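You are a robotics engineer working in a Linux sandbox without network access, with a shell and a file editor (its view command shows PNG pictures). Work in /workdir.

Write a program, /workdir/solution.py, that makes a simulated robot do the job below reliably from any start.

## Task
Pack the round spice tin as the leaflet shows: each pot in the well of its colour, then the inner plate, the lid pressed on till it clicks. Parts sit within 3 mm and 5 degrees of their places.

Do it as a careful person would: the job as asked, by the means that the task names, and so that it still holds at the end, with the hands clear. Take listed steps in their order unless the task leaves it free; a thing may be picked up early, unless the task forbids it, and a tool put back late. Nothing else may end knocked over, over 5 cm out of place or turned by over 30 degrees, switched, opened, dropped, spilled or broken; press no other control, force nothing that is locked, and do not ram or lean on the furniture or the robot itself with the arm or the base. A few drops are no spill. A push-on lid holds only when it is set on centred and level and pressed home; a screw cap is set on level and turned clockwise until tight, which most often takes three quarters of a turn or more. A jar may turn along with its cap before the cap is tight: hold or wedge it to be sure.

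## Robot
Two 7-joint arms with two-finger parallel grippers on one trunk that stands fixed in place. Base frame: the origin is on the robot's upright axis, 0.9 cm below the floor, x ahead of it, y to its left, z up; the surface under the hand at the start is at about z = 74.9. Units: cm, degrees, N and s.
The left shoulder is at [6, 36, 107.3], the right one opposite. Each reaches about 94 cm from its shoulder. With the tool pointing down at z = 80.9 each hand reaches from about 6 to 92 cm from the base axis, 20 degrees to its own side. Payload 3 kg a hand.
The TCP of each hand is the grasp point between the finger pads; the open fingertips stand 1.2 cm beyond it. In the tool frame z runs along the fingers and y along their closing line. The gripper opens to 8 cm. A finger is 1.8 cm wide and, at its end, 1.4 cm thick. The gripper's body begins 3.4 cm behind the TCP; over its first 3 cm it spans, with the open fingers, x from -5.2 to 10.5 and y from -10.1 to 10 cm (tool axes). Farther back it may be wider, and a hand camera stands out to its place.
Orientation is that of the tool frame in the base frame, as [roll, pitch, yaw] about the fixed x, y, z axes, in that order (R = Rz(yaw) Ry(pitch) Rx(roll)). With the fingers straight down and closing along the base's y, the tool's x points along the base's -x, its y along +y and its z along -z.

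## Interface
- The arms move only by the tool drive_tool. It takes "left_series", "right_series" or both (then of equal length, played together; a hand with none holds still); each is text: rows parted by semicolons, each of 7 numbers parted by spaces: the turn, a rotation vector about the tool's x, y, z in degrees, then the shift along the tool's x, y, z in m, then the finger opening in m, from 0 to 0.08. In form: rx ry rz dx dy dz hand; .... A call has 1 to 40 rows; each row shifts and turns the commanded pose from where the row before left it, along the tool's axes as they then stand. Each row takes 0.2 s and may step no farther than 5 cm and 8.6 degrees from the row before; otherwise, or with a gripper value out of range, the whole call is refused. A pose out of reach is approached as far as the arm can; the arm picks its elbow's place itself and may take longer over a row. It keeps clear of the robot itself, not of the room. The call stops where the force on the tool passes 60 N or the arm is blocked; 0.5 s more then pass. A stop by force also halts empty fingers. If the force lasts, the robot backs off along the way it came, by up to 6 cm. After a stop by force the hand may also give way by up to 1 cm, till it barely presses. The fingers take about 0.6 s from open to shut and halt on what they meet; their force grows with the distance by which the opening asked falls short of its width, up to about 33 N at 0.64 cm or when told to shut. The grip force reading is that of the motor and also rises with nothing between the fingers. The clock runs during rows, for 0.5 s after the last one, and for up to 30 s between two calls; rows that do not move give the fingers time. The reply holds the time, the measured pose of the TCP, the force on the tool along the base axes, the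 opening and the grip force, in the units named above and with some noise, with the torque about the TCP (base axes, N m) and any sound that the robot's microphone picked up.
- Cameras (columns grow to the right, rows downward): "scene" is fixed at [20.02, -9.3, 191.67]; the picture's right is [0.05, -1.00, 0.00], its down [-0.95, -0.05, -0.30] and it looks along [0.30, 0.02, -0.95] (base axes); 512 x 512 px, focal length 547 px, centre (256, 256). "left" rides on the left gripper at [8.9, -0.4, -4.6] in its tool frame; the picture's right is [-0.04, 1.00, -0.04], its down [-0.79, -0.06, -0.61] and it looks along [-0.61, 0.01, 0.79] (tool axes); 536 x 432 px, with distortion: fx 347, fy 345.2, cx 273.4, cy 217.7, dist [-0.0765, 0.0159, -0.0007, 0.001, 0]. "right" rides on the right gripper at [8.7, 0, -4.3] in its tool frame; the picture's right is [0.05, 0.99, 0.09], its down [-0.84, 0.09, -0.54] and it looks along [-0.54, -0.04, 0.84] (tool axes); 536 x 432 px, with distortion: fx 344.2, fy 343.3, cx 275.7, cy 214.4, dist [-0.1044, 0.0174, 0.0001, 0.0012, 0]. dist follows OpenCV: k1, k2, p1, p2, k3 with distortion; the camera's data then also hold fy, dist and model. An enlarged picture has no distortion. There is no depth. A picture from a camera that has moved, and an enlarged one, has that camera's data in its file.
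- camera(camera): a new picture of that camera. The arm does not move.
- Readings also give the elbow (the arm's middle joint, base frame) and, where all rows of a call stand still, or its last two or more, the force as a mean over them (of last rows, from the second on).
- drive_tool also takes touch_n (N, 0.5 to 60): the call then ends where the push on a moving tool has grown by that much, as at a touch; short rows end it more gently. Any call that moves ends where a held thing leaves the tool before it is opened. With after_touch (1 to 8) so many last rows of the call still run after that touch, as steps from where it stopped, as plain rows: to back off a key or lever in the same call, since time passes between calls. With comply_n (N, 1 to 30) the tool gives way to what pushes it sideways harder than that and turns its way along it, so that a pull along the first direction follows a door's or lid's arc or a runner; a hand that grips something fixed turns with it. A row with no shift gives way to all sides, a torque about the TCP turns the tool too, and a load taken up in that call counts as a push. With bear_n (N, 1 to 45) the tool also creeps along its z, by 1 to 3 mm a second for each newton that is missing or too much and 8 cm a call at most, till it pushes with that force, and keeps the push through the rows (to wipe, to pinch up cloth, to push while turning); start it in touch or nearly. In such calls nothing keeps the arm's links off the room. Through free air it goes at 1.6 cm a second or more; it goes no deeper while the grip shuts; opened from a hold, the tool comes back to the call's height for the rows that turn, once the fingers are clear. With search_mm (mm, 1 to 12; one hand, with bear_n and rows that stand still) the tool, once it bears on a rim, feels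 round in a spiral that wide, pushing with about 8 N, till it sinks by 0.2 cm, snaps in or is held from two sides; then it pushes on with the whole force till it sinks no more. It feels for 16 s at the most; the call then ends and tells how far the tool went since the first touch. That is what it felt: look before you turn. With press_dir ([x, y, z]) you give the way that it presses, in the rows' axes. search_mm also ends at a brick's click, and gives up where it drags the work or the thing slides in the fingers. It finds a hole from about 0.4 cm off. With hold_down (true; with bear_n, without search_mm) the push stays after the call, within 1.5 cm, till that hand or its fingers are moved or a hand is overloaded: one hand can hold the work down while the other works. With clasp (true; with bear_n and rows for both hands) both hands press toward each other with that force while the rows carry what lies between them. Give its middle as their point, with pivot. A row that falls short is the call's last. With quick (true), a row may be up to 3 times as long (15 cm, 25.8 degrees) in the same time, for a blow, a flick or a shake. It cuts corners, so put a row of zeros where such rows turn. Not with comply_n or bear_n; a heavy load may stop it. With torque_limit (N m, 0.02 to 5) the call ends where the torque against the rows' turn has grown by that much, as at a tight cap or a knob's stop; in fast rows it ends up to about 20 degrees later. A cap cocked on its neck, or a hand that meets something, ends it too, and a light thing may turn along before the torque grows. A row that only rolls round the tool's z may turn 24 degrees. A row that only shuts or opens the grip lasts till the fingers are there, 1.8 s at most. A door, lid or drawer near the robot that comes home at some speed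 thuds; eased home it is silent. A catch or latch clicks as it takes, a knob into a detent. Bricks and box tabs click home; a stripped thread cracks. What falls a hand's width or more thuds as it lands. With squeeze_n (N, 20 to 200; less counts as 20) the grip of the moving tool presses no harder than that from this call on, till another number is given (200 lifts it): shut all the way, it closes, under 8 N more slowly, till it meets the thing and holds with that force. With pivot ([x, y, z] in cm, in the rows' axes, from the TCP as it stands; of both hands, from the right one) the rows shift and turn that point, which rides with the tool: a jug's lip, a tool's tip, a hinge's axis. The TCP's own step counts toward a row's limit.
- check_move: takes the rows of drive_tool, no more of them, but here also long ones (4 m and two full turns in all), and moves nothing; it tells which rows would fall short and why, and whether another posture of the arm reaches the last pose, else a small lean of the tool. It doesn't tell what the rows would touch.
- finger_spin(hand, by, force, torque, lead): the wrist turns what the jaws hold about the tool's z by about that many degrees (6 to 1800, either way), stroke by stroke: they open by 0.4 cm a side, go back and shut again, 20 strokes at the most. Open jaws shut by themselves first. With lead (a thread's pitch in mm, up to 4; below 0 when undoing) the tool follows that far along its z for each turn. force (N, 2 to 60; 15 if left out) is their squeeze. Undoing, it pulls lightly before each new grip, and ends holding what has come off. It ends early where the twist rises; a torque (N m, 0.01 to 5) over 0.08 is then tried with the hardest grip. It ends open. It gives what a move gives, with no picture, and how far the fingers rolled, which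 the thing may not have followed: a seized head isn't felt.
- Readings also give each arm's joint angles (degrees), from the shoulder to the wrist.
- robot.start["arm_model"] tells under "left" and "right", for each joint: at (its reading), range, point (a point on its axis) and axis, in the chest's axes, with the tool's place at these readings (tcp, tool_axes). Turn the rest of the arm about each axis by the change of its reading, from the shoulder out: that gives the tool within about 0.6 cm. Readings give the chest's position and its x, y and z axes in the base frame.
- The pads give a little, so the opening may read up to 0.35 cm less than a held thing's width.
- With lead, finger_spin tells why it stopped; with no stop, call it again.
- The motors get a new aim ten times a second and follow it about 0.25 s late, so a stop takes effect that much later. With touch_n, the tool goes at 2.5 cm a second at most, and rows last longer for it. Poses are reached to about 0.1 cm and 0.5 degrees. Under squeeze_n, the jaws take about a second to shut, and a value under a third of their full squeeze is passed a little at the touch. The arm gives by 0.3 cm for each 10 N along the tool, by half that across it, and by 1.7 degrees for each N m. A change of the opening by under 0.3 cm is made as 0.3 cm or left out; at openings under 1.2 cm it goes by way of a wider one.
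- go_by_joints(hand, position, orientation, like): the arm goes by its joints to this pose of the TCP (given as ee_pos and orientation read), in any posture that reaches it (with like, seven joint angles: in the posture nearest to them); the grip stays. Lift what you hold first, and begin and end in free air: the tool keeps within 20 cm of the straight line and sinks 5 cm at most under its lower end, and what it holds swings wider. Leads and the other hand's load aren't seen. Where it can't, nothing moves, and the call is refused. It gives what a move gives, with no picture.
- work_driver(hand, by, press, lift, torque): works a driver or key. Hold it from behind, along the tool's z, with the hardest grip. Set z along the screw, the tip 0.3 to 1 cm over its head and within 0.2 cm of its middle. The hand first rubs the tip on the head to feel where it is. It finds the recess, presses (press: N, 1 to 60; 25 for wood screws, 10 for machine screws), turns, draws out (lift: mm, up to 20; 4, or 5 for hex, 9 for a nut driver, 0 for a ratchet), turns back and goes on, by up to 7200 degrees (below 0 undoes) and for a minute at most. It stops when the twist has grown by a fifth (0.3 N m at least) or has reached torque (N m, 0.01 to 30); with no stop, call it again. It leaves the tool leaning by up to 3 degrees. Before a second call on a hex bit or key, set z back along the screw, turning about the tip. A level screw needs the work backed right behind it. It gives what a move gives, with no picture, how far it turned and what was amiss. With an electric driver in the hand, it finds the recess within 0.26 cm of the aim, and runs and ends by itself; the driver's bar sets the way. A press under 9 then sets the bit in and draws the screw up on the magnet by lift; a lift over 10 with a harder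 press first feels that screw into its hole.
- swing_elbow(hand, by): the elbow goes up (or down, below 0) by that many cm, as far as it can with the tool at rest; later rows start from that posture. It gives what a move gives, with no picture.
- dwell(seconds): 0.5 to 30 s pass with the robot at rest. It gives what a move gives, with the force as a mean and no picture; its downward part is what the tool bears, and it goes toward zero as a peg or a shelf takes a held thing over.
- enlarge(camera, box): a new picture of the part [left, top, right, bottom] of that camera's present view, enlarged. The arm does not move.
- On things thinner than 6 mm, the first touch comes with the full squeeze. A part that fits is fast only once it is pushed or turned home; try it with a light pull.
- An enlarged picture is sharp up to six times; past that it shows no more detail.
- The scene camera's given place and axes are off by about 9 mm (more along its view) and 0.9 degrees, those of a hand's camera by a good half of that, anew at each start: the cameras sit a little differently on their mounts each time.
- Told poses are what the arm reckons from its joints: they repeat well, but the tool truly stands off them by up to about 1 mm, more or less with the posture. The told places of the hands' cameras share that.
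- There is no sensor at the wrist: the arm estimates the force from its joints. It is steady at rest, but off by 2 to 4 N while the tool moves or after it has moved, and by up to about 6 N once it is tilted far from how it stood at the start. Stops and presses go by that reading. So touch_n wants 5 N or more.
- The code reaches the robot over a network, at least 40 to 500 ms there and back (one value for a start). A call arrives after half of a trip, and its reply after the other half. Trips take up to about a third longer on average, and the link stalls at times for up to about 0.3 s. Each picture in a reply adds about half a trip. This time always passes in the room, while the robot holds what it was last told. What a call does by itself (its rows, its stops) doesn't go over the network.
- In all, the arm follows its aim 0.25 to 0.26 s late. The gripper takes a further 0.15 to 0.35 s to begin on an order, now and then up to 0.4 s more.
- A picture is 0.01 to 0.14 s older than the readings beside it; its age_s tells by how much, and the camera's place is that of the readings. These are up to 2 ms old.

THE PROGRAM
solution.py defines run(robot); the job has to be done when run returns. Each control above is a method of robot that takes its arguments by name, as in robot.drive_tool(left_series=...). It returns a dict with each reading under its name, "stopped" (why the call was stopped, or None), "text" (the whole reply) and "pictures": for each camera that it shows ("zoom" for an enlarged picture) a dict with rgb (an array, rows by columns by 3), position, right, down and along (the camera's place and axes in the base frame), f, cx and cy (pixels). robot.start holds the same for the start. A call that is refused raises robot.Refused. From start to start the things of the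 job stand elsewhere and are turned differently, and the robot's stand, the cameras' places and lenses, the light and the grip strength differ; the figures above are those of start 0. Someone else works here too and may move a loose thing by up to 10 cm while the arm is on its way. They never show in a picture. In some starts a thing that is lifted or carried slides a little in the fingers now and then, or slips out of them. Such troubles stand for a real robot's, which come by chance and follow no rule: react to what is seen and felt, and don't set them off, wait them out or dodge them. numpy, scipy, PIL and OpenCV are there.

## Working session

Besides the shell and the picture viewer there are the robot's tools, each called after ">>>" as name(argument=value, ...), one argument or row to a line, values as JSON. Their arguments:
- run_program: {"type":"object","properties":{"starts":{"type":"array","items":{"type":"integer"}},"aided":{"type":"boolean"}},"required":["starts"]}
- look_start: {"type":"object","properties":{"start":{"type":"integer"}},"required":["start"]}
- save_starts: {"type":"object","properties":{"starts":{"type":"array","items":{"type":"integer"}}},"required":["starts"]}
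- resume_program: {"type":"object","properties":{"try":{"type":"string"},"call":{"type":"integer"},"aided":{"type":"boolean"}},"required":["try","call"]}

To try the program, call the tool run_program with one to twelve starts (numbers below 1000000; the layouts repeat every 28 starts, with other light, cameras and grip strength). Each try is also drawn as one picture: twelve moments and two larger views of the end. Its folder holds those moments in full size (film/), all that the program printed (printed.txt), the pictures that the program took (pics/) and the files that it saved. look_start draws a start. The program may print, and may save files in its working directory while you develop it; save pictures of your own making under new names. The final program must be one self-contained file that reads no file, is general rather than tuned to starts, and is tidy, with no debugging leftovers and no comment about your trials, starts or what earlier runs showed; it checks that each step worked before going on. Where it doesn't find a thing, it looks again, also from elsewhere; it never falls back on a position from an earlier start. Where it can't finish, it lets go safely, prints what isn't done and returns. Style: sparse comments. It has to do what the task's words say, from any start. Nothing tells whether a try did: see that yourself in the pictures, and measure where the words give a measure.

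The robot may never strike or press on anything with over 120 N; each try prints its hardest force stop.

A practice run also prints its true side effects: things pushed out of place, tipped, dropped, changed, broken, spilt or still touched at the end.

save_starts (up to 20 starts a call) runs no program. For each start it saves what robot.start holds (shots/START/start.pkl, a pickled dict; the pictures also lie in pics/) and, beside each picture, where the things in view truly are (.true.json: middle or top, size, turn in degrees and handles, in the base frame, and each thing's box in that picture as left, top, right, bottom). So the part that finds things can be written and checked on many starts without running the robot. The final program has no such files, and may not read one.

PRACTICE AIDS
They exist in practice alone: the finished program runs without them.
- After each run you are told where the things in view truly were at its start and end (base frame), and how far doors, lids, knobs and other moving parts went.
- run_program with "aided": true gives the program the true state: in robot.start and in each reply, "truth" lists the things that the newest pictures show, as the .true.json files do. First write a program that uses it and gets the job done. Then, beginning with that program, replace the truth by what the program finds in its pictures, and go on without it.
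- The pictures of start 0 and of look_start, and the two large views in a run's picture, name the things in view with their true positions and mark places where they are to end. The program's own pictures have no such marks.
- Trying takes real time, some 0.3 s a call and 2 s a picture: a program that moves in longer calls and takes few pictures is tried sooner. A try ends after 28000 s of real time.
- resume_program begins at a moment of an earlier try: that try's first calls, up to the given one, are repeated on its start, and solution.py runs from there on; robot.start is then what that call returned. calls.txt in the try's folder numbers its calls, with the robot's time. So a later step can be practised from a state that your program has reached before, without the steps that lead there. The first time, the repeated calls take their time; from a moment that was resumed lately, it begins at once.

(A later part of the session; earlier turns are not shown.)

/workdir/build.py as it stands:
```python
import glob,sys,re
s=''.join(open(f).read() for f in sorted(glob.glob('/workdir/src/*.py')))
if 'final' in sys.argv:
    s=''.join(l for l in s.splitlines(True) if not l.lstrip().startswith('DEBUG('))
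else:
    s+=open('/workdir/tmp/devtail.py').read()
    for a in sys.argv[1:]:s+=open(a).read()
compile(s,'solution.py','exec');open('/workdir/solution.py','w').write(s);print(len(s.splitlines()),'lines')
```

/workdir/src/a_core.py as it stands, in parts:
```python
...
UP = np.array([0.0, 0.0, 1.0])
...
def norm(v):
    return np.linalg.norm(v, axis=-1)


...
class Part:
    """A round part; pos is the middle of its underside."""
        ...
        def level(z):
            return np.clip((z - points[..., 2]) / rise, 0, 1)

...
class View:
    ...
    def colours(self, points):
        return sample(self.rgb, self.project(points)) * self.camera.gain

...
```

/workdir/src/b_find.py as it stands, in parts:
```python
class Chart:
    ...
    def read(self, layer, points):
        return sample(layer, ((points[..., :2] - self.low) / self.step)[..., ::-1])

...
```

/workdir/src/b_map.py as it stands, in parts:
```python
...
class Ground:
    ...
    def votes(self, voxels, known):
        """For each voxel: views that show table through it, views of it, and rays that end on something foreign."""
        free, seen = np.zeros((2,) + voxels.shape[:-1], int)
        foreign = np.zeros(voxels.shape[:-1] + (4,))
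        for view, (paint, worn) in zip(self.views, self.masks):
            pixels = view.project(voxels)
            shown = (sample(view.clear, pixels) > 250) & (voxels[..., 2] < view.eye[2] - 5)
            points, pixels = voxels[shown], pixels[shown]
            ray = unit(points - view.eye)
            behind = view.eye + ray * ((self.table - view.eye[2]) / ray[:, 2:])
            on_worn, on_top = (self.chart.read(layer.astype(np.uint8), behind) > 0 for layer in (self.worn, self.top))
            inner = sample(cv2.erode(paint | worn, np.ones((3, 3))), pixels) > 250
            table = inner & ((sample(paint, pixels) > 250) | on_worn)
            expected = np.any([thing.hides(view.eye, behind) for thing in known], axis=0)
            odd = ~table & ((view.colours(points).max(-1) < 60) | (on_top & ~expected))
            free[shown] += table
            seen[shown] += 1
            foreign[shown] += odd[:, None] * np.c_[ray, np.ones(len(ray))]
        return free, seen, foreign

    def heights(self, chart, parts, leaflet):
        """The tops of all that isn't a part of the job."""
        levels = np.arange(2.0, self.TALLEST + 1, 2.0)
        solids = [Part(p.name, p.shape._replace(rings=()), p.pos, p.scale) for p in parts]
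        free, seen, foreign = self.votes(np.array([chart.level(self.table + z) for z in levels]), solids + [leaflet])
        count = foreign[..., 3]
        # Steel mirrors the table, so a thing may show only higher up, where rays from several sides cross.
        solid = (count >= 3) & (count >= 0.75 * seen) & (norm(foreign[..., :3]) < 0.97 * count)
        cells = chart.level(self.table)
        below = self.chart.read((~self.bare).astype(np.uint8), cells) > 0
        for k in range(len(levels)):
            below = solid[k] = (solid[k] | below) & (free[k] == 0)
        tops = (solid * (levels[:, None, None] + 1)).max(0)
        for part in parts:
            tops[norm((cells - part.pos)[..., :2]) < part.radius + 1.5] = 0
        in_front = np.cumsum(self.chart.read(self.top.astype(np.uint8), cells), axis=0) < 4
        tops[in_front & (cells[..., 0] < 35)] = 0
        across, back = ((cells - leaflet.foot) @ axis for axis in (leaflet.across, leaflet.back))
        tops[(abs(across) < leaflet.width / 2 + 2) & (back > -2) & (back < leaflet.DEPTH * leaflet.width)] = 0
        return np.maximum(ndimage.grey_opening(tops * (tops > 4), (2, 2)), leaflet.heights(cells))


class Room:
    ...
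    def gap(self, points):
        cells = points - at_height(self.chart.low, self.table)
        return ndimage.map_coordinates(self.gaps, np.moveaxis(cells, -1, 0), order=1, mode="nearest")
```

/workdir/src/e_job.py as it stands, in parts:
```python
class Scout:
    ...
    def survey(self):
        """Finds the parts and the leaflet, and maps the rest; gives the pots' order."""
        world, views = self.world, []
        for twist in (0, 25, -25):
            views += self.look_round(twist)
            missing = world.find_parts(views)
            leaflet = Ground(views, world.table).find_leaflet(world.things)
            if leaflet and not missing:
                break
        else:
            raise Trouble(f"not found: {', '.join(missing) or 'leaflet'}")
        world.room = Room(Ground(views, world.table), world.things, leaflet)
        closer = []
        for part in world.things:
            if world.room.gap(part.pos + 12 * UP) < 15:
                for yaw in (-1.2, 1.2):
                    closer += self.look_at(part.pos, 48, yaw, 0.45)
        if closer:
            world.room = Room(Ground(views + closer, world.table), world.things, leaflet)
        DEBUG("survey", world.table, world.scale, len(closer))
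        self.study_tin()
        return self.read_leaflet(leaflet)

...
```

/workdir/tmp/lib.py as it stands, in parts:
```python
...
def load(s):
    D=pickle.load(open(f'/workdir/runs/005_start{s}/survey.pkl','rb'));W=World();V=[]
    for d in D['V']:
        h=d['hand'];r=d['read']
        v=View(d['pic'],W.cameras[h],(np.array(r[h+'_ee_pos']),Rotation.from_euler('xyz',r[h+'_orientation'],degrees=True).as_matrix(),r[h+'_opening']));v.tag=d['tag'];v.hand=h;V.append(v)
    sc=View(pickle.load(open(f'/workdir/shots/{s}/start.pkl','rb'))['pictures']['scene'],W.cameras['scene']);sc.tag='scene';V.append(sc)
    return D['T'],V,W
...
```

```bash
cd /workdir && cat > tmp/ed.py <<'E'
def ed(f,*pairs):
    p='/workdir/src/'+f;s=open(p).read()
    for a,b in zip(pairs[::2],pairs[1::2]):
        assert s.count(a)==1,(s.count(a),a)
        s=s.replace(a,b)
    open(p,'w').write(s)
def between(f,a,b,new):
    p='/workdir/src/'+f;s=open(p).read()
    assert s.count(a)==1,(s.count(a),a)
    i=s.index(a);j=s.index(b,i+1) if b else len(s)
    open(p,'w').write(s[:i]+new+s[j:])
E
cd tmp; python3 - <<'E'
from ed import *
ed('b_map.py','''        """For each voxel: views that show table through it, views of it, and rays that end on something foreign."""
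        free, seen = np.zeros((2,) + voxels.shape[:-1], int)
        foreign = np.zeros(voxels.shape[:-1] + (4,))
''','''        """For each voxel, how many views show it, show the table through it, and show something foreign."""
        seen, free, foreign = np.zeros((3,) + voxels.shape[:-1], int)
''','''            odd = ~table & ((view.colours(points).max(-1) < 60) | (on_top & ~expected))
            free[shown] += table
            seen[shown] += 1
            foreign[shown] += odd[:, None] * np.c_[ray, np.ones(len(ray))]
        return free, seen, foreign
''','''            seen[shown] += 1
            free[shown] += table
            foreign[shown] += ~table & ((view.colours(points).max(-1) < 60) | (on_top & ~expected))
        return seen, free, foreign
''','''        solids = [Part(p.name, p.shape._replace(rings=()), p.pos, p.scale) for p in parts]
        free, seen, foreign = self.votes(np.array([chart.level(self.table + z) for z in levels]), solids + [leaflet])
        count = foreign[..., 3]
        # Steel mirrors the table, so a thing may show only higher up, where rays from several sides cross.
        solid = (count >= 3) & (count >= 0.75 * seen) & (norm(foreign[..., :3]) < 0.97 * count)
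''','''        seen, free, foreign = self.votes(np.array([chart.level(self.table + z) for z in levels]), [*parts, leaflet])
        # Steel mirrors the table, so a thing may show only from some height on.
        solid = (foreign >= 3) & (foreign >= 0.75 * seen)
''')
ed('e_job.py','world.room.gap(part.pos + 12 * UP) < 15','world.room.gap(part.pos + [12 * UP]) < 15')
E
cd ..; python3 build.py
```

```text
1403 lines
```

>>> run_program(
  starts=[0],
  aided=true,
)

```text
start 0: the program ran to its end; ended at 453 s after 222 calls; force stops 0; side effects: none; picture: runs/009_start0/film.png
truly, at the start (base frame, cm): round spice tin middle [45.2, -3.0, 78.9], turned 166.0 degrees; ajwain pot middle [85.9, 26.9, 77.3], turned 169.0 degrees; rock salt pot middle [53.6, -18.2, 77.3], turned -69.0 degrees; chilli pot middle [51.8, -26.1, 77.3], turned -144.0 degrees; turmeric pot middle [67.6, 7.5, 77.3], turned -164.0 degrees; salt pot middle [65.5, 39.1, 77.3], turned 150.0 degrees; mustard pot middle [71.3, -9.9, 77.3], turned 161.0 degrees; fennel pot middle [84.0, 35.1, 77.3], turned 171.0 degrees; brass inner plate middle [46.1, 23.9, 75.8], turned 89.0 degrees; spice tin lid middle [75.1, -41.8, 76.3], turned 4.0 degrees; vacuum flask middle [39.2, 45.1, 88.1], turned 44.0 degrees; leaflet middle [92.5, -3.8, 88.1], turned -92.0 degrees
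truly, at the end (base frame, cm): round spice tin middle [45.2, -2.9, 78.9], turned 166.0 degrees; brass inner plate middle [45.2, -3.0, 81.6], turned 90.0 degrees; spice tin lid middle [45.2, -2.9, 83.7], turned 10.0 degrees; vacuum flask middle [39.2, 45.1, 88.1], turned 44.0 degrees
The tin is packed and its lid has clicked.
```

```bash
cd /workdir; grep -v "^...   drive" runs/009_start0/log.txt | grep -v route | cut -c1-170; grep -A22 "grasp yellow" runs/009_start0/log.txt | grep drive| cut -c1-200; tail -22 runs/009_start0/log.txt | cut -c1-200
```

```text
 37 survey 74.82 0.92 4
 50 tin 6 74.82 0.92 {'brown': 0, 'white': 1, 'black': 2, 'green': 3, 'pink': 4, 'red': 5, 'yellow': 6} err[-0.01 0.10 -0.07] tilt 0
 52 grasp brown 14.15 left -186.47 15.00 False
 55  see brown 0.74 0.70 [-0.00 0.05 0.00] err[-0.08 0.10 -0.04] tilt 0
 57  see brown 0.71 0.74 [0.02 -0.02 0.00] err[-0.06 0.08 -0.04] tilt 0
 60  relay 4.25 [63.03 -2.97 79.89]
 67 grasp brown 0.09 left -184.42 0.00 True
 69  see brown 0.73 0.82 [-0.03 0.02 0.00] err[-0.01 0.05 -0.04] tilt 0
 71  see brown 0.72 0.82 [0.02 0.00 0.00] err[0.01 0.06 -0.04] tilt 0
 76  load 0.81 [0.03 0.00 4.93] [0.07 0.02 4.87] 0.67 err[0.06 0.02 0.00] tilt 0
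 76  tin 0.89 0.82 [0.01 0.04 0.03] err[-0.01 0.14 -0.04] tilt 0
 79  left 0.02
 83  placed 0.75 [0.03 0.02 0.06] 1.96 err[-0.02 0.14 -0.00] tilt 0
 83 grasp yellow 0.66 left -174.74 0.00 True
 85  see yellow 0.82 0.79 [-0.03 0.02 0.00] err[-0.01 0.12 -0.04] tilt 0
 87  see yellow 0.80 0.79 [0.01 -0.03 0.00] err[0.00 0.09 -0.04] tilt 0
 92  load 0.80 [-0.02 0.00 4.83] [0.05 -0.09 4.76] 1.15 err[-0.04 0.10 0.00] tilt 0
 92  tin 0.92 0.83 [-0.01 0.00 0.00] err[-0.01 0.15 -0.04] tilt 0
 95  left 0.06
 99  placed 0.91 [0.04 0.03 0.08] 1.22 err[-0.03 0.12 0.02] tilt 0
 99 grasp red 1.40 left -68.59 0.00 True
101  see red 0.75 0.82 [0.06 0.05 0.00] err[0.05 0.07 -0.04] tilt 0
103  see red 0.79 0.93 [0.01 -0.03 0.00] err[0.06 0.04 -0.04] tilt 0
108  load 0.87 [0.06 0.00 4.77] [0.05 -0.01 4.71] 1.00 err[0.01 0.04 0.00] tilt 0
108  tin 0.90 0.90 [0.01 0.01 0.02] err[-0.00 0.16 -0.02] tilt 0
111  left 0.07
115  placed 0.86 [-0.08 -0.09 -0.09] 0.37 err[-0.04 0.11 -0.12] tilt 0
115 grasp pink 0.37 left -183.71 0.00 True
117  see pink 0.74 0.78 [0.00 0.05 0.00] err[-0.03 0.08 -0.04] tilt 0
119  see pink 0.76 0.78 [0.01 -0.01 0.00] err[-0.02 0.07 -0.04] tilt 0
124  load 0.91 [-0.02 0.00 4.81] [0.03 -0.04 4.74] 0.92 err[-0.04 0.12 0.03] tilt 0
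124  tin 0.89 0.85 [-0.09 -0.04 -0.05] err[-0.10 0.11 -0.06] tilt 0
127  left 0.09
131  placed 0.81 [0.14 0.01 0.08] 1.33 err[0.10 0.08 -0.00] tilt 0
131 grasp green 1.13 left -180.64 0.00 True
133  see green 0.70 0.72 [0.03 0.03 0.00] err[-0.04 0.06 -0.04] tilt 0
135  see green 0.72 0.85 [-0.02 -0.00 0.00] err[-0.06 0.06 -0.04] tilt 0
140  load 0.94 [0.01 0.00 4.88] [0.02 -0.02 4.89] 0.31 err[-0.00 0.11 -0.02] tilt 0
140  tin 0.89 0.91 [0.06 -0.03 0.01] err[-0.04 0.08 -0.05] tilt 0
144  left 0.03
148  placed 0.92 [-0.00 -0.05 -0.10] 0.91 err[0.03 -0.01 -0.17] tilt 0
148 grasp black 0.78 right 6.83 0.00 True
151  see black 0.78 0.86 [0.06 -0.05 0.00] err[-0.03 -0.04 -0.04] tilt 0
153  see black 0.75 0.79 [0.02 -0.01 0.00] err[-0.01 -0.05 -0.04] tilt 0
158  load 0.75 [-0.08 0.00 4.87] [-0.10 0.02 4.88] 1.00 err[-0.05 0.04 0.01] tilt 0
158  tin 0.89 0.87 [0.02 -0.03 -0.02] err[-0.02 0.05 -0.08] tilt 0
161  left 0.02
165  placed 0.84 [-0.07 -0.20 0.08] 2.42 err[-0.06 -0.02 -0.02] tilt 0
165 grasp white 0.55 left 3.11 0.00 True
168  see white 0.86 0.93 [0.02 -0.01 0.00] err[-0.07 0.12 -0.04] tilt 0
170  see white 0.84 0.77 [0.01 0.03 0.00] err[-0.05 0.15 -0.04] tilt 0
175  load 0.98 [-0.05 0.00 4.93] [0.01 0.04 4.86] 0.35 err[0.03 0.09 0.03] tilt 0
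175  tin 0.88 0.86 [0.00 0.05 0.04] err[-0.02 0.10 -0.04] tilt 0
179  left 0.03
183  placed 0.87 [-0.11 -0.15 -0.01] 0.84 err[-0.01 0.11 -0.06] tilt 0
183 grasp plate 0.33 left -16.66 0.00 True
185  see plate 0.95 0.91 [-0.02 -0.00 0.00] err[-0.08 0.11 -0.02] tilt 0
187  see plate 0.85 0.73 [0.04 -0.05 0.00] err[-0.04 0.07 -0.02] tilt 0
192  load 1.00 [-0.00 0.00 1.92] [0.01 0.03 1.81] 0.48 err[0.08 0.10 0.08] tilt 0
195  left 0.08
199  placed 1.00 [-0.07 -0.01 0.11] 0.22 err[-0.08 0.09 0.05] tilt 0
199 grasp lid 4.16 right -169.77 0.00 True
202  see lid 0.99 1.00 [0.01 -0.08 0.00] err[-0.05 -0.04 -0.01] tilt 0
204  see lid 0.98 0.77 [-0.01 0.01 0.00] err[-0.06 -0.03 -0.01] tilt 0
209  load 1.00 [0.01 0.00 2.43] [-0.01 0.03 2.43] 0.25 err[-0.09 -0.00 -0.09] tilt 0
213  left 0.47
221  placed 1.00 [0.02 -0.03 0.02] 0.06 err[0.00 -0.04 0.02] tilt 0
real 375 cpu 23 calls 222 pics 63
 84   drive left 11 [67.65 7.51 87.41] [0.02 -0.10 0.14] [0.20 0.40 0.70] 3.74
 86   drive left 3 [67.61 7.61 82.25] [0.02 -0.01 -0.03] [-0.40 0.00 1.00] 3.74
 88   drive left 8 [67.63 7.66 79.63] [0.03 0.07 -0.05] [-1.00 -0.30 1.00] 3.74
 89   drive left 3 [67.64 7.65 79.65] [0.01 -0.01 0.02] [-1.10 -0.20 1.20] 1.38
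 90   drive left 4 [67.65 7.65 82.16] [0.01 0.00 0.01] [-0.20 -0.80 -0.50] 1.38
 91   drive left 18 [46.81 -8.31 89.62] [-0.00 0.01 -0.08] [1.10 -0.20 0.40] 1.38
 93   drive left 2 [46.80 -8.41 88.64] [-0.03 -0.01 0.01] [-0.60 -0.90 0.90] 1.38
 94   drive left 15 [46.83 -8.42 81.99] [0.00 -0.02 0.03] [-0.30 0.50 1.20] 1.38
 95   drive left 19 [46.86 -8.45 80.23] [0.03 -0.05 0.76] [-1.10 -1.50 -0.60] 1.38 stopped in row 17 (left hand): the force on the tool changed by as much as was asked; the commanded pose now lies on 
 96   drive left 1 [46.88 -8.48 80.31] [0.02 -0.03 -0.02] [-0.40 -1.50 -0.70] 1.38
 97   drive left 3 [46.88 -8.49 80.32] [0.00 -0.01 0.01] [-0.50 -1.50 -0.20] 2.27
 98   drive left 7 [46.76 -8.36 90.32] [-0.12 0.13 0.00] [0.40 1.10 0.30] 2.27
205   drive right 8 [75.05 -41.84 77.27] [0.01 -0.01 -0.02] [0.50 -0.30 -1.10] 4.58
206   drive right 3 [75.04 -41.86 77.25] [-0.01 -0.02 -0.02] [-0.10 -0.40 1.00] 2.21
207   drive right 4 [75.06 -41.86 79.74] [0.02 0.00 -0.01] [0.50 0.10 -1.40] 2.21
207  route right 0.00 2.26 7.59
208   drive right 18 [45.01 -2.96 87.17] [-0.16 -0.05 -0.14] [0.80 0.40 -2.40] 2.21
209  load 1.00 [0.01 0.00 2.43] [-0.01 0.03 2.43] 0.25 err[-0.09 -0.00 -0.09] tilt 0
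210   drive right 2 [45.19 -2.94 86.33] [0.01 -0.07 0.02] [0.50 -0.70 -2.40] 2.21
211   drive right 2 [45.13 -2.82 85.75] [-0.05 0.05 -0.06] [1.70 -0.30 -2.00] 2.21
212   drive right 2 [45.21 -2.91 85.67] [0.03 -0.04 0.06] [1.40 -0.50 -2.50] 2.21
213   drive right 13 [45.20 -2.94 85.13] [0.02 -0.07 1.17] [1.20 0.30 -1.50] 2.21 stopped in row 8 (right hand): the force on the tool changed by as much as was asked; the commanded pose now lies on t
213  left 0.47
214   drive right 3 [45.24 -2.93 85.00] [0.04 0.01 0.12] [-1.50 -3.80 2.60] 2.21
215   drive right 3 [45.25 -2.89 84.77] [0.01 0.04 0.02] [-0.50 -3.30 1.20] 2.21
216   drive right 3 [45.21 -2.95 84.66] [-0.04 -0.06 0.14] [-3.20 -5.60 6.40] 2.21 ['heard: snap']
217   drive right 1 [45.21 -2.95 84.66] [0.00 0.00 -0.19] [-0.80 -5.40 2.70] 2.21
218   drive right 1 [45.21 -2.95 84.66] [0.00 0.00 -0.10] [-0.70 -4.70 0.80] 2.21
219   drive right 3 [45.21 -2.95 84.66] [0.00 0.00 0.00] [0.60 -0.40 -1.00] 3.11
220   drive right 10 [45.24 -2.84 98.61] [0.03 0.11 -0.05] [-0.10 0.30 -2.50] 3.11
221  placed 1.00 [0.02 -0.03 0.02] 0.06 err[0.00 -0.04 0.02] tilt 0
221  route right 0 0.00 0.00
222   drive right 35 [37.86 -35.99 120.98] [-0.14 0.01 0.16] [1.20 0.20 -0.90] 3.11
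real 375 cpu 23 calls 222 pics 63
```

>>> run_program(
  starts=[1,2,3,4,5,6,7,8,9,10,11,12],
  aided=true,
)

```text
start 1: the program ran to its end; ended at 216 s after 103 calls; force stops 0; side effects: none; picture: runs/010_start1/film.png
truly, at the start (base frame, cm): round spice tin middle [57.5, 16.6, 78.6], turned 84.0 degrees; mustard pot middle [78.5, 24.7, 76.9], turned 39.0 degrees; fennel pot middle [76.6, 46.4, 76.9], turned -61.0 degrees; chilli pot middle [59.6, 51.7, 76.9], turned -120.0 degrees; turmeric pot middle [82.8, 0.8, 76.9], turned -58.0 degrees; ajwain pot middle [80.3, -16.6, 76.9], turned -55.0 degrees; salt pot middle [69.8, -21.5, 76.9], turned -162.0 degrees; rock salt pot middle [79.3, 15.7, 76.9], turned 39.0 degrees; brass inner plate middle [68.1, -7.1, 75.3], turned 12.0 degrees; spice tin lid middle [47.7, 41.7, 75.9], turned 99.0 degrees; washing-up liquid middle [36.6, 63.5, 85.5], turned 14.0 degrees
truly, at the end (base frame, cm): round spice tin middle [57.6, 16.6, 78.7], turned 84.0 degrees; mustard pot middle [63.9, 19.2, 77.4], turned 154.0 degrees; fennel pot middle [76.6, 46.4, 76.9], turned -61.0 degrees; chilli pot middle [59.6, 51.7, 76.9], turned -120.0 degrees; turmeric pot middle [82.8, 0.8, 76.9], turned -58.0 degrees; ajwain pot middle [80.3, -16.6, 76.9], turned -55.0 degrees; salt pot middle [69.8, -21.5, 76.9], turned -162.0 degrees; rock salt pot middle [79.3, 15.7, 76.9], turned 39.0 degrees; brass inner plate middle [68.1, -7.1, 75.3], turned 12.0 degrees; spice tin lid middle [47.7, 41.7, 75.9], turned 99.0 degrees
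black pot: the left arm stopped short: stopped in row 5 (left hand): the held thing left the tool; the commanded pose is now the measured one; trying again
black pot: the left arm stopped short: stopped in row 10 (left hand): the held thing left the tool; the commanded pose is now the measured one; trying again
Stopped: the black pot can't be found.
Not packed: red pot, pink pot, yellow pot, green pot, brown pot, white pot, black pot, plate, lid.

start 2: the program ran to its end; ended at 415 s after 192 calls; force stops 0; side effects: none; picture: runs/010_start2/film.png
truly, at the start (base frame, cm): round spice tin middle [62.7, -17.4, 78.1], turned -95.0 degrees; fennel pot middle [59.7, -65.5, 76.4], turned -118.0 degrees; salt pot middle [78.0, -19.7, 76.4], turned 110.0 degrees; chilli pot middle [44.9, -61.0, 76.4], turned 59.0 degrees; mustard pot middle [75.5, 14.9, 76.4], turned 109.0 degrees; ajwain pot middle [93.6, -39.2, 76.4], turned -111.0 degrees; turmeric pot middle [77.5, 6.8, 76.4], turned 148.0 degrees; rock salt pot middle [81.1, -37.0, 76.4], turned 51.0 degrees; brass inner plate middle [55.1, 10.4, 74.8], turned 127.0 degrees; spice tin lid middle [61.6, -40.8, 75.3], turned 71.0 degrees; vacuum flask middle [37.2, -47.8, 87.0], turned -103.0 degrees
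truly, at the end (base frame, cm): round spice tin middle [62.7, -17.4, 78.1], turned -95.0 degrees; fennel pot middle [62.7, -17.5, 77.0], turned -119.0 degrees; salt pot middle [62.1, -23.7, 77.0], turned -36.0 degrees; chilli pot middle [67.8, -21.0, 77.0], turned 27.0 degrees; mustard pot middle [68.5, -14.8, 77.0], turned 55.0 degrees; ajwain pot middle [93.6, -39.2, 76.4], turned -111.0 degrees; turmeric pot middle [77.5, 6.8, 76.4], turned 148.0 degrees; rock salt pot middle [57.1, -20.1, 77.0], turned -13.0 degrees; brass inner plate middle [55.1, 10.4, 74.8], turned 127.0 degrees; spice tin lid middle [61.6, -40.8, 75.3], turned 71.0 degrees; vacuum flask middle [37.5, -47.1, 87.0], turned -102.0 degrees
yellow pot: the left arm has no way to its goal; trying again
Stopped: the left arm has no way to its goal.
Not packed: yellow pot, brown pot, plate, lid.

start 3: the program ran to its end; ended at 549 s after 241 calls; force stops 0; side effects: none; picture: runs/010_start3/film.png
truly, at the start (base frame, cm): round spice tin middle [56.2, -1.5, 77.3], turned 20.0 degrees; mustard pot middle [69.5, 28.8, 75.7], turned -73.0 degrees; rock salt pot middle [77.8, -9.8, 75.7], turned 105.0 degrees; chilli pot middle [82.5, -39.4, 75.7], turned -53.0 degrees; salt pot middle [57.7, -39.5, 75.7], turned -38.0 degrees; ajwain pot middle [71.4, 21.6, 75.7], turned -70.0 degrees; turmeric pot middle [73.3, -27.2, 75.7], turned 84.0 degrees; fennel pot middle [80.1, 29.2, 75.7], turned -69.0 degrees; brass inner plate middle [58.1, -26.3, 74.2], turned 96.0 degrees; spice tin lid middle [48.6, 29.4, 74.8], turned 75.0 degrees; steel tumbler middle [47.3, -50.3, 77.9], turned 89.0 degrees; vacuum flask middle [76.4, 8.1, 86.5], turned -141.0 degrees
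truly, at the end (base frame, cm): round spice tin middle [56.2, -1.5, 77.3], turned 20.0 degrees; spice tin lid middle [56.2, -1.5, 82.3], turned 69.0 degrees
The tin is packed and its lid has clicked.

start 4: the program ran to its end; ended at 89 s after 37 calls; force stops 0; side effects: none; picture: runs/010_start4/film.png
truly, at the start (base frame, cm): round spice tin middle [55.9, 0.3, 77.5], turned 94.0 degrees; salt pot middle [88.4, -32.4, 75.9], turned 43.0 degrees; rock salt pot middle [54.9, 34.2, 75.9], turned 167.0 degrees; chilli pot middle [84.7, -19.4, 75.9], turned -65.0 degrees; fennel pot middle [81.3, 43.9, 75.9], turned -144.0 degrees; ajwain pot middle [74.0, -0.6, 75.9], turned 29.0 degrees; turmeric pot middle [69.6, -42.2, 75.9], turned 14.0 degrees; mustard pot middle [85.2, -1.4, 75.9], turned -115.0 degrees; brass inner plate middle [75.0, 26.6, 74.4], turned 97.0 degrees; spice tin lid middle [68.5, -25.1, 74.9], turned 76.0 degrees; kitchen roll middle [45.0, 47.0, 84.9], turned -173.0 degrees
truly, at the end (base frame, cm): round spice tin middle [55.9, 0.3, 77.5], turned 94.0 degrees; salt pot middle [88.4, -32.4, 75.9], turned 43.0 degrees; rock salt pot middle [54.9, 34.2, 75.9], turned 167.0 degrees; chilli pot middle [84.7, -19.4, 75.9], turned -65.0 degrees; fennel pot middle [81.3, 43.9, 75.9], turned -144.0 degrees; ajwain pot middle [74.0, -0.6, 75.9], turned 29.0 degrees; turmeric pot middle [69.6, -42.2, 75.9], turned 14.0 degrees; mustard pot middle [85.2, -1.4, 75.9], turned -115.0 degrees; brass inner plate middle [75.0, 26.6, 74.4], turned 97.0 degrees; spice tin lid middle [68.5, -25.1, 74.9], turned 76.0 degrees; kitchen roll middle [45.0, 47.0, 84.9], turned -173.0 degrees
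Stopped: the left arm has no way to its goal.
Not packed: red pot, pink pot, yellow pot, green pot, brown pot, white pot, black pot, plate, lid.

start 5: the program ran to its end; ended at 568 s after 256 calls; force stops 0; side effects: none; picture: runs/010_start5/film.png
truly, at the start (base frame, cm): round spice tin middle [61.0, 0.7, 77.9], turned 98.0 degrees; salt pot middle [58.9, 50.2, 76.1], turned -175.0 degrees; rock salt pot middle [77.4, -6.1, 76.1], turned 178.0 degrees; chilli pot middle [76.7, 32.9, 76.1], turned -137.0 degrees; fennel pot middle [67.7, -38.2, 76.1], turned 177.0 degrees; ajwain pot middle [77.2, -33.8, 76.1], turned 29.0 degrees; turmeric pot middle [69.7, 14.4, 76.1], turned 71.0 degrees; mustard pot middle [47.0, -40.0, 76.1], turned -119.0 degrees; brass inner plate middle [50.0, 27.8, 74.5], turned -98.0 degrees; spice tin lid middle [60.2, -22.4, 75.1], turned 99.0 degrees
truly, at the end (base frame, cm): round spice tin middle [61.1, 0.7, 77.9], turned 98.0 degrees; spice tin lid middle [61.1, 0.7, 83.2], turned 96.0 degrees
lid: the right arm has no way to its goal; trying again
The tin is packed and its lid has clicked.

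start 6: the program ran to its end; ended at 563 s after 263 calls; force stops 0; side effects: none; picture: runs/010_start6/film.png
truly, at the start (base frame, cm): round spice tin middle [62.6, 3.1, 77.8], turned -83.0 degrees; mustard pot middle [49.2, 46.8, 76.2], turned 66.0 degrees; rock salt pot middle [78.3, 13.2, 76.2], turned -27.0 degrees; chilli pot middle [88.3, -24.6, 76.2], turned -162.0 degrees; ajwain pot middle [81.2, 33.2, 76.2], turned -68.0 degrees; turmeric pot middle [61.7, 55.0, 76.2], turned -42.0 degrees; salt pot middle [64.7, -36.3, 76.2], turned -137.0 degrees; fennel pot middle [49.4, -40.2, 76.2], turned 90.0 degrees; brass inner plate middle [66.6, -20.0, 74.7], turned -95.0 degrees; spice tin lid middle [55.9, 27.1, 75.2], turned 75.0 degrees; kitchen roll middle [72.7, 45.4, 85.2], turned -121.0 degrees; leaflet middle [96.2, 4.6, 86.0], turned -77.0 degrees; pepper mill middle [83.0, -41.7, 82.7], turned 52.0 degrees
truly, at the end (base frame, cm): round spice tin middle [62.5, 3.0, 77.8], turned -83.0 degrees; brass inner plate middle [62.6, 3.0, 81.2], turned -96.0 degrees; spice tin lid middle [63.5, 3.3, 83.2], turned 76.0 degrees
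red pot: the right arm stopped short: stopped in row 16 (right hand): the held thing left the tool; the commanded pose is now the measured one; trying again
The tin is packed and its lid has clicked.

start 7: the program ran to its end; ended at 496 s after 243 calls; force stops 0; side effects: none; picture: runs/010_start7/film.png
truly, at the start (base frame, cm): round spice tin middle [66.1, 2.4, 79.5], turned -104.0 degrees; fennel pot middle [93.2, -21.9, 77.7], turned -56.0 degrees; ajwain pot middle [67.9, 42.8, 77.7], turned 158.0 degrees; chilli pot middle [46.7, 42.5, 77.7], turned 28.0 degrees; salt pot middle [77.3, -38.0, 77.7], turned -155.0 degrees; mustard pot middle [74.1, -20.7, 77.7], turned 176.0 degrees; rock salt pot middle [68.0, -36.7, 77.7], turned 43.0 degrees; turmeric pot middle [73.4, 22.8, 77.7], turned -60.0 degrees; brass inner plate middle [54.0, 24.6, 76.0], turned -81.0 degrees; spice tin lid middle [57.8, -18.7, 76.6], turned 97.0 degrees; oil bottle middle [34.1, 56.0, 87.5], turned 75.0 degrees
truly, at the end (base frame, cm): round spice tin middle [66.1, 2.4, 79.5], turned -105.0 degrees; spice tin lid middle [66.1, 2.4, 85.0], turned 99.0 degrees; oil bottle middle [34.1, 56.0, 87.5], turned 75.0 degrees
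green pot: it is out of reach; trying again
The tin is packed and its lid has clicked.

start 8: the program ran to its end; ended at 562 s after 262 calls; force stops 0; side effects: none; picture: runs/010_start8/film.png
truly, at the start (base frame, cm): round spice tin middle [58.9, -3.4, 77.7], turned -77.0 degrees; rock salt pot middle [52.9, -46.5, 76.0], turned 10.0 degrees; ajwain pot middle [77.0, -7.3, 76.0], turned 112.0 degrees; chilli pot middle [65.6, -46.2, 76.0], turned 26.0 degrees; turmeric pot middle [77.8, -26.2, 76.0], turned -100.0 degrees; mustard pot middle [82.7, 34.3, 76.0], turned 118.0 degrees; fennel pot middle [60.1, 34.8, 76.0], turned -59.0 degrees; salt pot middle [69.8, 20.8, 76.0], turned 91.0 degrees; brass inner plate middle [50.2, 22.0, 74.4], turned 173.0 degrees; spice tin lid middle [57.4, -27.0, 75.0], turned 76.0 degrees; vacuum flask middle [87.1, -35.3, 86.6], turned -176.0 degrees
truly, at the end (base frame, cm): round spice tin middle [58.9, -3.4, 77.7], turned -77.0 degrees; brass inner plate middle [58.9, -3.5, 80.6], turned 178.0 degrees; spice tin lid middle [58.9, -3.4, 83.0], turned 83.0 degrees
pink pot: the right arm stopped short: stopped in row 4 (right hand): the held thing left the tool; the commanded pose is now the measured one; trying again
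The tin is packed and its lid has clicked.

start 9: the program ran to its end; ended at 548 s after 267 calls; force stops 0; side effects: none; picture: runs/010_start9/film.png
truly, at the start (base frame, cm): round spice tin middle [69.7, 0.1, 78.7], turned 167.0 degrees; rock salt pot middle [48.7, -47.0, 77.1], turned -118.0 degrees; fennel pot middle [64.5, -44.1, 77.1], turned 163.0 degrees; chilli pot middle [81.2, 22.3, 77.1], turned 0.0 degrees; turmeric pot middle [79.0, 36.1, 77.1], turned -45.0 degrees; mustard pot middle [92.0, 31.7, 77.1], turned -63.0 degrees; salt pot middle [82.1, -31.2, 77.1], turned -77.0 degrees; ajwain pot middle [93.1, -41.8, 77.1], turned -61.0 degrees; brass inner plate middle [58.2, 27.3, 75.7], turned 5.0 degrees; spice tin lid middle [60.3, -24.0, 76.2], turned 118.0 degrees
truly, at the end (base frame, cm): round spice tin middle [69.7, 0.1, 78.7], turned 167.0 degrees; brass inner plate middle [69.8, 0.0, 81.4], turned -1.0 degrees; spice tin lid middle [69.7, 0.1, 83.6], turned 120.0 degrees
pink pot: it isn't where it was; trying again
The tin is packed and its lid has clicked.

start 10: the program ran to its end; ended at 104 s after 46 calls; force stops 0; side effects: none; picture: runs/010_start10/film.png
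truly, at the start (base frame, cm): round spice tin middle [72.4, -12.2, 78.2], turned -33.0 degrees; ajwain pot middle [89.9, -55.8, 76.6], turned -171.0 degrees; fennel pot middle [84.2, -46.6, 76.6], turned 74.0 degrees; chilli pot middle [83.7, 12.4, 76.6], turned 23.0 degrees; mustard pot middle [73.6, 16.2, 76.6], turned 72.0 degrees; salt pot middle [79.4, -36.8, 76.6], turned -168.0 degrees; turmeric pot middle [82.4, 35.5, 76.6], turned -176.0 degrees; rock salt pot middle [63.3, -62.5, 76.6], turned -42.0 degrees; brass inner plate middle [59.6, 17.4, 75.0], turned 105.0 degrees; spice tin lid middle [63.6, -38.3, 75.6], turned 84.0 degrees; water bottle middle [92.7, 24.2, 87.4], turned 156.0 degrees
truly, at the end (base frame, cm): round spice tin middle [72.4, -12.2, 78.2], turned -33.0 degrees; ajwain pot middle [89.9, -55.8, 76.6], turned -171.0 degrees; fennel pot middle [84.2, -46.6, 76.6], turned 74.0 degrees; chilli pot middle [83.7, 12.4, 76.6], turned 23.0 degrees; mustard pot middle [73.6, 16.2, 76.6], turned 72.0 degrees; salt pot middle [79.4, -36.8, 76.6], turned -168.0 degrees; turmeric pot middle [82.4, 35.5, 76.6], turned -176.0 degrees; rock salt pot middle [63.3, -62.5, 76.6], turned -42.0 degrees; brass inner plate middle [59.6, 17.4, 75.0], turned 105.0 degrees; spice tin lid middle [63.6, -38.3, 75.6], turned 84.0 degrees
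Stopped: the right arm has no way to its goal.
Stopped: the right arm has no way to its goal.
Not packed: red pot, pink pot, yellow pot, green pot, brown pot, white pot, black pot, plate, lid.

start 11: the program ran to its end; ended at 98 s after 48 calls; force stops 0; side effects: none; picture: runs/010_start11/film.png
truly, at the start (base frame, cm): round spice tin middle [60.1, 22.4, 78.6], turned -171.0 degrees; fennel pot middle [87.8, 34.7, 77.0], turned 128.0 degrees; salt pot middle [80.9, 23.3, 77.0], turned 85.0 degrees; chilli pot middle [70.4, -23.1, 77.0], turned 81.0 degrees; mustard pot middle [79.6, -3.3, 77.0], turned -88.0 degrees; ajwain pot middle [60.3, 62.6, 77.0], turned 32.0 degrees; turmeric pot middle [78.7, -22.4, 77.0], turned 147.0 degrees; rock salt pot middle [70.7, -1.1, 77.0], turned -78.0 degrees; brass inner plate middle [49.3, -8.3, 75.5], turned 78.0 degrees; spice tin lid middle [72.6, 44.0, 76.0], turned -10.0 degrees; vacuum flask middle [49.5, 46.8, 87.8], turned -84.0 degrees; pepper mill middle [70.8, -41.5, 83.5], turned -61.0 degrees
truly, at the end (base frame, cm): round spice tin middle [60.1, 22.4, 78.6], turned -171.0 degrees; fennel pot middle [87.8, 34.7, 77.0], turned 128.0 degrees; salt pot middle [80.9, 23.3, 77.0], turned 85.0 degrees; mustard pot middle [79.6, -3.3, 77.0], turned -88.0 degrees; ajwain pot middle [60.3, 62.6, 77.0], turned 32.0 degrees; turmeric pot middle [78.7, -22.4, 77.0], turned 147.0 degrees; rock salt pot middle [70.7, -1.1, 77.0], turned -78.0 degrees; brass inner plate middle [49.3, -8.3, 75.5], turned 78.0 degrees; spice tin lid middle [72.6, 44.0, 76.0], turned -10.0 degrees; vacuum flask middle [49.5, 46.8, 87.8], turned -84.0 degrees
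Stopped: the right arm stopped short: None.
Stopped: the right arm stopped short: None.
Not packed: red pot, pink pot, yellow pot, green pot, brown pot, white pot, black pot, plate, lid.

start 12: the program ran to its end; ended at 103 s after 49 calls; force stops 0; side effects: none; picture: runs/010_start12/film.png
truly, at the start (base frame, cm): round spice tin middle [68.0, -19.2, 77.3], turned 16.0 degrees; mustard pot middle [85.0, -31.6, 75.6], turned -47.0 degrees; rock salt pot middle [37.6, 15.1, 75.6], turned -160.0 degrees; chilli pot middle [79.4, 14.3, 75.6], turned 45.0 degrees; ajwain pot middle [63.3, 23.6, 75.6], turned -64.0 degrees; turmeric pot middle [88.5, -44.0, 75.6], turned -41.0 degrees; salt pot middle [83.8, -18.7, 75.6], turned 56.0 degrees; fennel pot middle [88.9, -62.7, 75.6], turned -157.0 degrees; brass inner plate middle [58.8, 0.8, 74.1], turned 93.0 degrees; spice tin lid middle [61.4, -48.0, 74.6], turned -82.0 degrees; oil bottle middle [39.4, -56.2, 85.6], turned 37.0 degrees
truly, at the end (base frame, cm): round spice tin middle [68.0, -19.2, 77.3], turned 16.0 degrees; mustard pot middle [85.0, -31.6, 75.6], turned -47.0 degrees; rock salt pot middle [37.6, 15.1, 75.6], turned -160.0 degrees; chilli pot middle [79.4, 14.3, 75.6], turned 45.0 degrees; ajwain pot middle [63.3, 23.6, 75.6], turned -64.0 degrees; turmeric pot middle [88.5, -44.0, 75.6], turned -41.0 degrees; salt pot middle [83.8, -18.7, 75.6], turned 56.0 degrees; fennel pot middle [88.9, -62.7, 75.6], turned -157.0 degrees; brass inner plate middle [58.8, 0.8, 74.1], turned 93.0 degrees; spice tin lid middle [61.4, -48.0, 74.6], turned -82.0 degrees; oil bottle middle [39.4, -56.2, 85.6], turned 37.0 degrees
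Stopped: the left arm stopped short: stopped in row 16 (left hand): the arm was blocked (forearm on something outside); the commanded pose is now the measured one.
Stopped: the left arm stopped short: stopped in row 4 (left hand): the arm was blocked (forearm on something outside); the commanded pose is now the measured one.
Not packed: red pot, pink pot, yellow pot, green pot, brown pot, white pot, black pot, plate, lid.
```

```bash
cd /workdir; tail -qn1 runs/010_start*/log.txt | tr '\n' ';'; echo; cat > tmp/j.py <<'E'
import pickle,sys,numpy as np
st,rec=pickle.load(open(f'/workdir/runs/{sys.argv[1]}/rec.pkl','rb'))
a,b=int(sys.argv[2]),int(sys.argv[3])
for i,(n,kw,r) in enumerate(rec,1):
    if a<=i<=b and n!='camera':
        h=kw.get('hand') or ('left' if 'left_series' in kw else 'right')
        k=kw.get(h+'_series','').count(';')+1
        if k>=int((sys.argv[4:] or [0])[0]):print(i,h[0],k,np.round(r[h+'_ee_pos']).astype(int),np.round(r[h+'_orientation']).astype(int),np.round(r[h+'_joint angles']).astype(int),np.round(r[h+'_elbow']).astype(int),(r['stopped'] or '')[:50])
E
for s in 4 10 11 12; do echo == $s; python3 tmp/j.py 010_start$s 29 60; done; echo == 2; python3 tmp/j.py 010_start2 150 200 20; tail -5 runs/010_start11/log.txt | cut -c1-400
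```

```text
real 183 cpu 18 calls 103 pics 43;real 94 cpu 10 calls 46 pics 22;real 95 cpu 14 calls 48 pics 22;real 97 cpu 11 calls 49 pics 22;real 393 cpu 40 calls 192 pics 65;real 556 cpu 23 calls 241 pics 69;real 71 cpu 10 calls 37 pics 17;real 526 cpu 23 calls 256 pics 68;real 551 cpu 23 calls 263 pics 75;real 498 cpu 24 calls 243 pics 68;real 535 cpu 23 calls 262 pics 74;real 486 cpu 22 calls 267 pics 75;
== 4
29 r 13 [ 38 -36 119] [-180    0  180] [ 12 -44  -8 140  -6  85   6] [-10 -40 136] 
30 l 17 [ 56  40 112] [180 -26 111] [ 12  -4  -7 116 -24  81 -57] [ 12  36 139] 
32 l 21 [ 50  31 112] [ 180  -26 -111] [  6 -14  -8 126  22  79  60] [  7  37 140] 
34 l 17 [ 38  36 119] [-180    0 -180] [ 15 -45 -11 140  -8  84   8] [-10  42 135] 
35 r 20 [ 82 -19 113] [180 -26  88] [ 7 48 -3 42 28 87 96] [ 35 -33 122] 
37 r 20 [ 38 -36 119] [-180    0  180] [ 12 -44  -8 140  -6  85   7] [-10 -40 136] 
== 10
29 r 12 [ 38 -36 120] [180   0 180] [-30 -47  20 138  15  88 -16] [ -8 -25 134] 
30 l 16 [ 78  47 112] [180 -14 123] [  0  43 -10  48  -6  95 -65] [ 33  37 125] 
32 l 18 [ 74  26 112] [-180  -14 -123] [ 17  31 -18  69  22  90  56] [ 29  32 130] 
34 l 22 [ 79  31 108] [180  -3 111] [  7  36  -3  64  -1  81 -64] [ 31  33 128] 
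36 l 19 [ 71  -3 108] [ 180   -3 -123] [ 36  46 -12  48  12  87  84] [ 30  21 123] 
38 l 19 [ 38  36 120] [ 180    0 -180] [ 35 -49 -23 138 -17  88  20] [ -8  49 134] 
39 r 15 [ 77 -37 112] [-180  -14  123] [-21  45  33  50 -10  98  62] [ 33 -42 125] 
41 r 15 [ 74 -54 112] [ 180  -14 -146] [-30  46  38  48 -35 104 -38] [ 32 -45 125] 
43 r 17 [ 79 -40 109] [180  -3 123] [-23  41  32  61 -18  84  62] [ 32 -42 127] 
45 r 15 [ 74 -67 109] [ 180   -3 -146] [-43  48  39  51 -30  90 -48] [ 30 -51 124] 
== 11
29 r 12 [ 38 -36 121] [-180    0 -180] [  4 -43  -3 137  -2  86   2] [ -9 -38 136] 
30 l 16 [ 59  59 114] [180 -26 111] [  4   3 -20 106 -26  75 -77] [ 16  38 138] 
32 l 21 [ 64  64 114] [ 180  -26 -111] [-15  38 -29  56  31 113  33] [ 29  46 128] 
34 l 20 [60 20 98] [-180   -8 -143] [ 26  11 -12 119  11  56  45] [ 19  31 137] 
36 l 14 [58 22 97] [-180   -9  137] [ 22   8  -7 121  -3  58 -25] [ 18  32 137] 
38 l 14 [60 24 97] [-180   -9   57] [  17    6   -3  127  -11   45 -101] [ 17  33 138] 
40 l 27 [ 38  36 120] [-180    0 -180] [  0 -44   0 138   0  85   0] [-10  36 136] 
41 r 26 [58 22 98] [180  -8 164] [ 37  58  22  44 -11  84  66] [ 29 -15 118] 
43 r 16 [60 16 97] [-180    3 -104] [ 21  47  35  72 -25  66 -20] [ 30 -22 124] 
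45 r 16 [59 24 98] [-180  -20  -24] [ 38  58  31  50 -47  77 -90] [ 27 -14 118] 
47 r 33 [ 59  24 103] [-180  -20  -24] [ 41  57  31  42 -45  84 -93] [ 26 -13 118] 
48 r 31 [ 59  24 103] [-180  -20  -24] [ 41  57  31  42 -45  84 -93] [ 26 -13 118] 
== 12
29 r 20 [ 60 -44 112] [180 -26 111] [ -7   8  -9 101  21  88  49] [ 18 -39 138] 
31 r 21 [ 59 -52 112] [ 180  -26 -111] [ -8   3   0 109 -26  76 -69] [ 16 -37 139] 
33 r 17 [ 38 -36 119] [-180    0 -180] [-10 -44   7 140   5  84  -6] [-10 -32 136] 
34 l 17 [ 42  14 113] [180 -26 111] [ 27 -11  10 120 -12  93 -30] [  7  34 140] 
36 l 21 [ 35  18 113] [-180  -26 -111] [  8 -40   8 148  32  78  74] [ -8  37 137] 
38 l 17 [ 38  36 119] [ 180    0 -180] [ 13 -45 -10 140  -7  84   7] [-10  41 135] 
39 r 17 [ 79 -28 107] [180  -3 122] [-6 38 19 64 -9 80 68] [ 32 -36 127] 
41 r 18 [ 78 -60 107] [-180   -3 -123] [-31  47  26  52 -22  86 -68] [ 32 -48 123] 
43 r 19 [ 38 -36 119] [-180    0  180] [-39 -51  27 139  20  88 -22] [ -7 -20 133] 
44 l 16 [ 78  28 111] [180  -3 111] [ 17  35 -16  64   7  83 -66] [ 30  31 129] 
46 l 22 [ 74  10 113] [ 180  -14 -111] [ 32  40 -27  57  31  90  78] [ 30  25 127] 
48 l 17 [ 42  33 119] [ 180   -1 -173] [ 36 -40 -23 135 -14  84  26] [ -4  47 136] stopped in row 16 (left hand): the arm was blocked
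49 l 5 [ 40  34 119] [ 180   -1 -176] [ 32 -42 -21 137 -14  85  21] [ -6  47 136] stopped in row 4 (left hand): the arm was blocked 
== 2
165 r 24 [ 62 -24  90] [180   0 -95] [-39  30  53 120 -34  46 -50] [ 26 -44 132] 
192 r 20 [ 38 -36 120] [-180    0 -180] [-36 -49  25 138  18  88 -20] [ -7 -22 134] 
 46  route right 0 112.31 26.71
 47   drive right 33 [58.56 24.43 103.38] [20.56 60.43 -17.06] [-0.30 -1.50 1.00] 8.00
 47  route right 0 17.96 27.23
 48   drive right 31 [58.57 24.43 103.38] [20.57 60.43 -17.06] [-0.30 -1.40 1.10] 8.00
real 95 cpu 14 calls 48 pics 22
```

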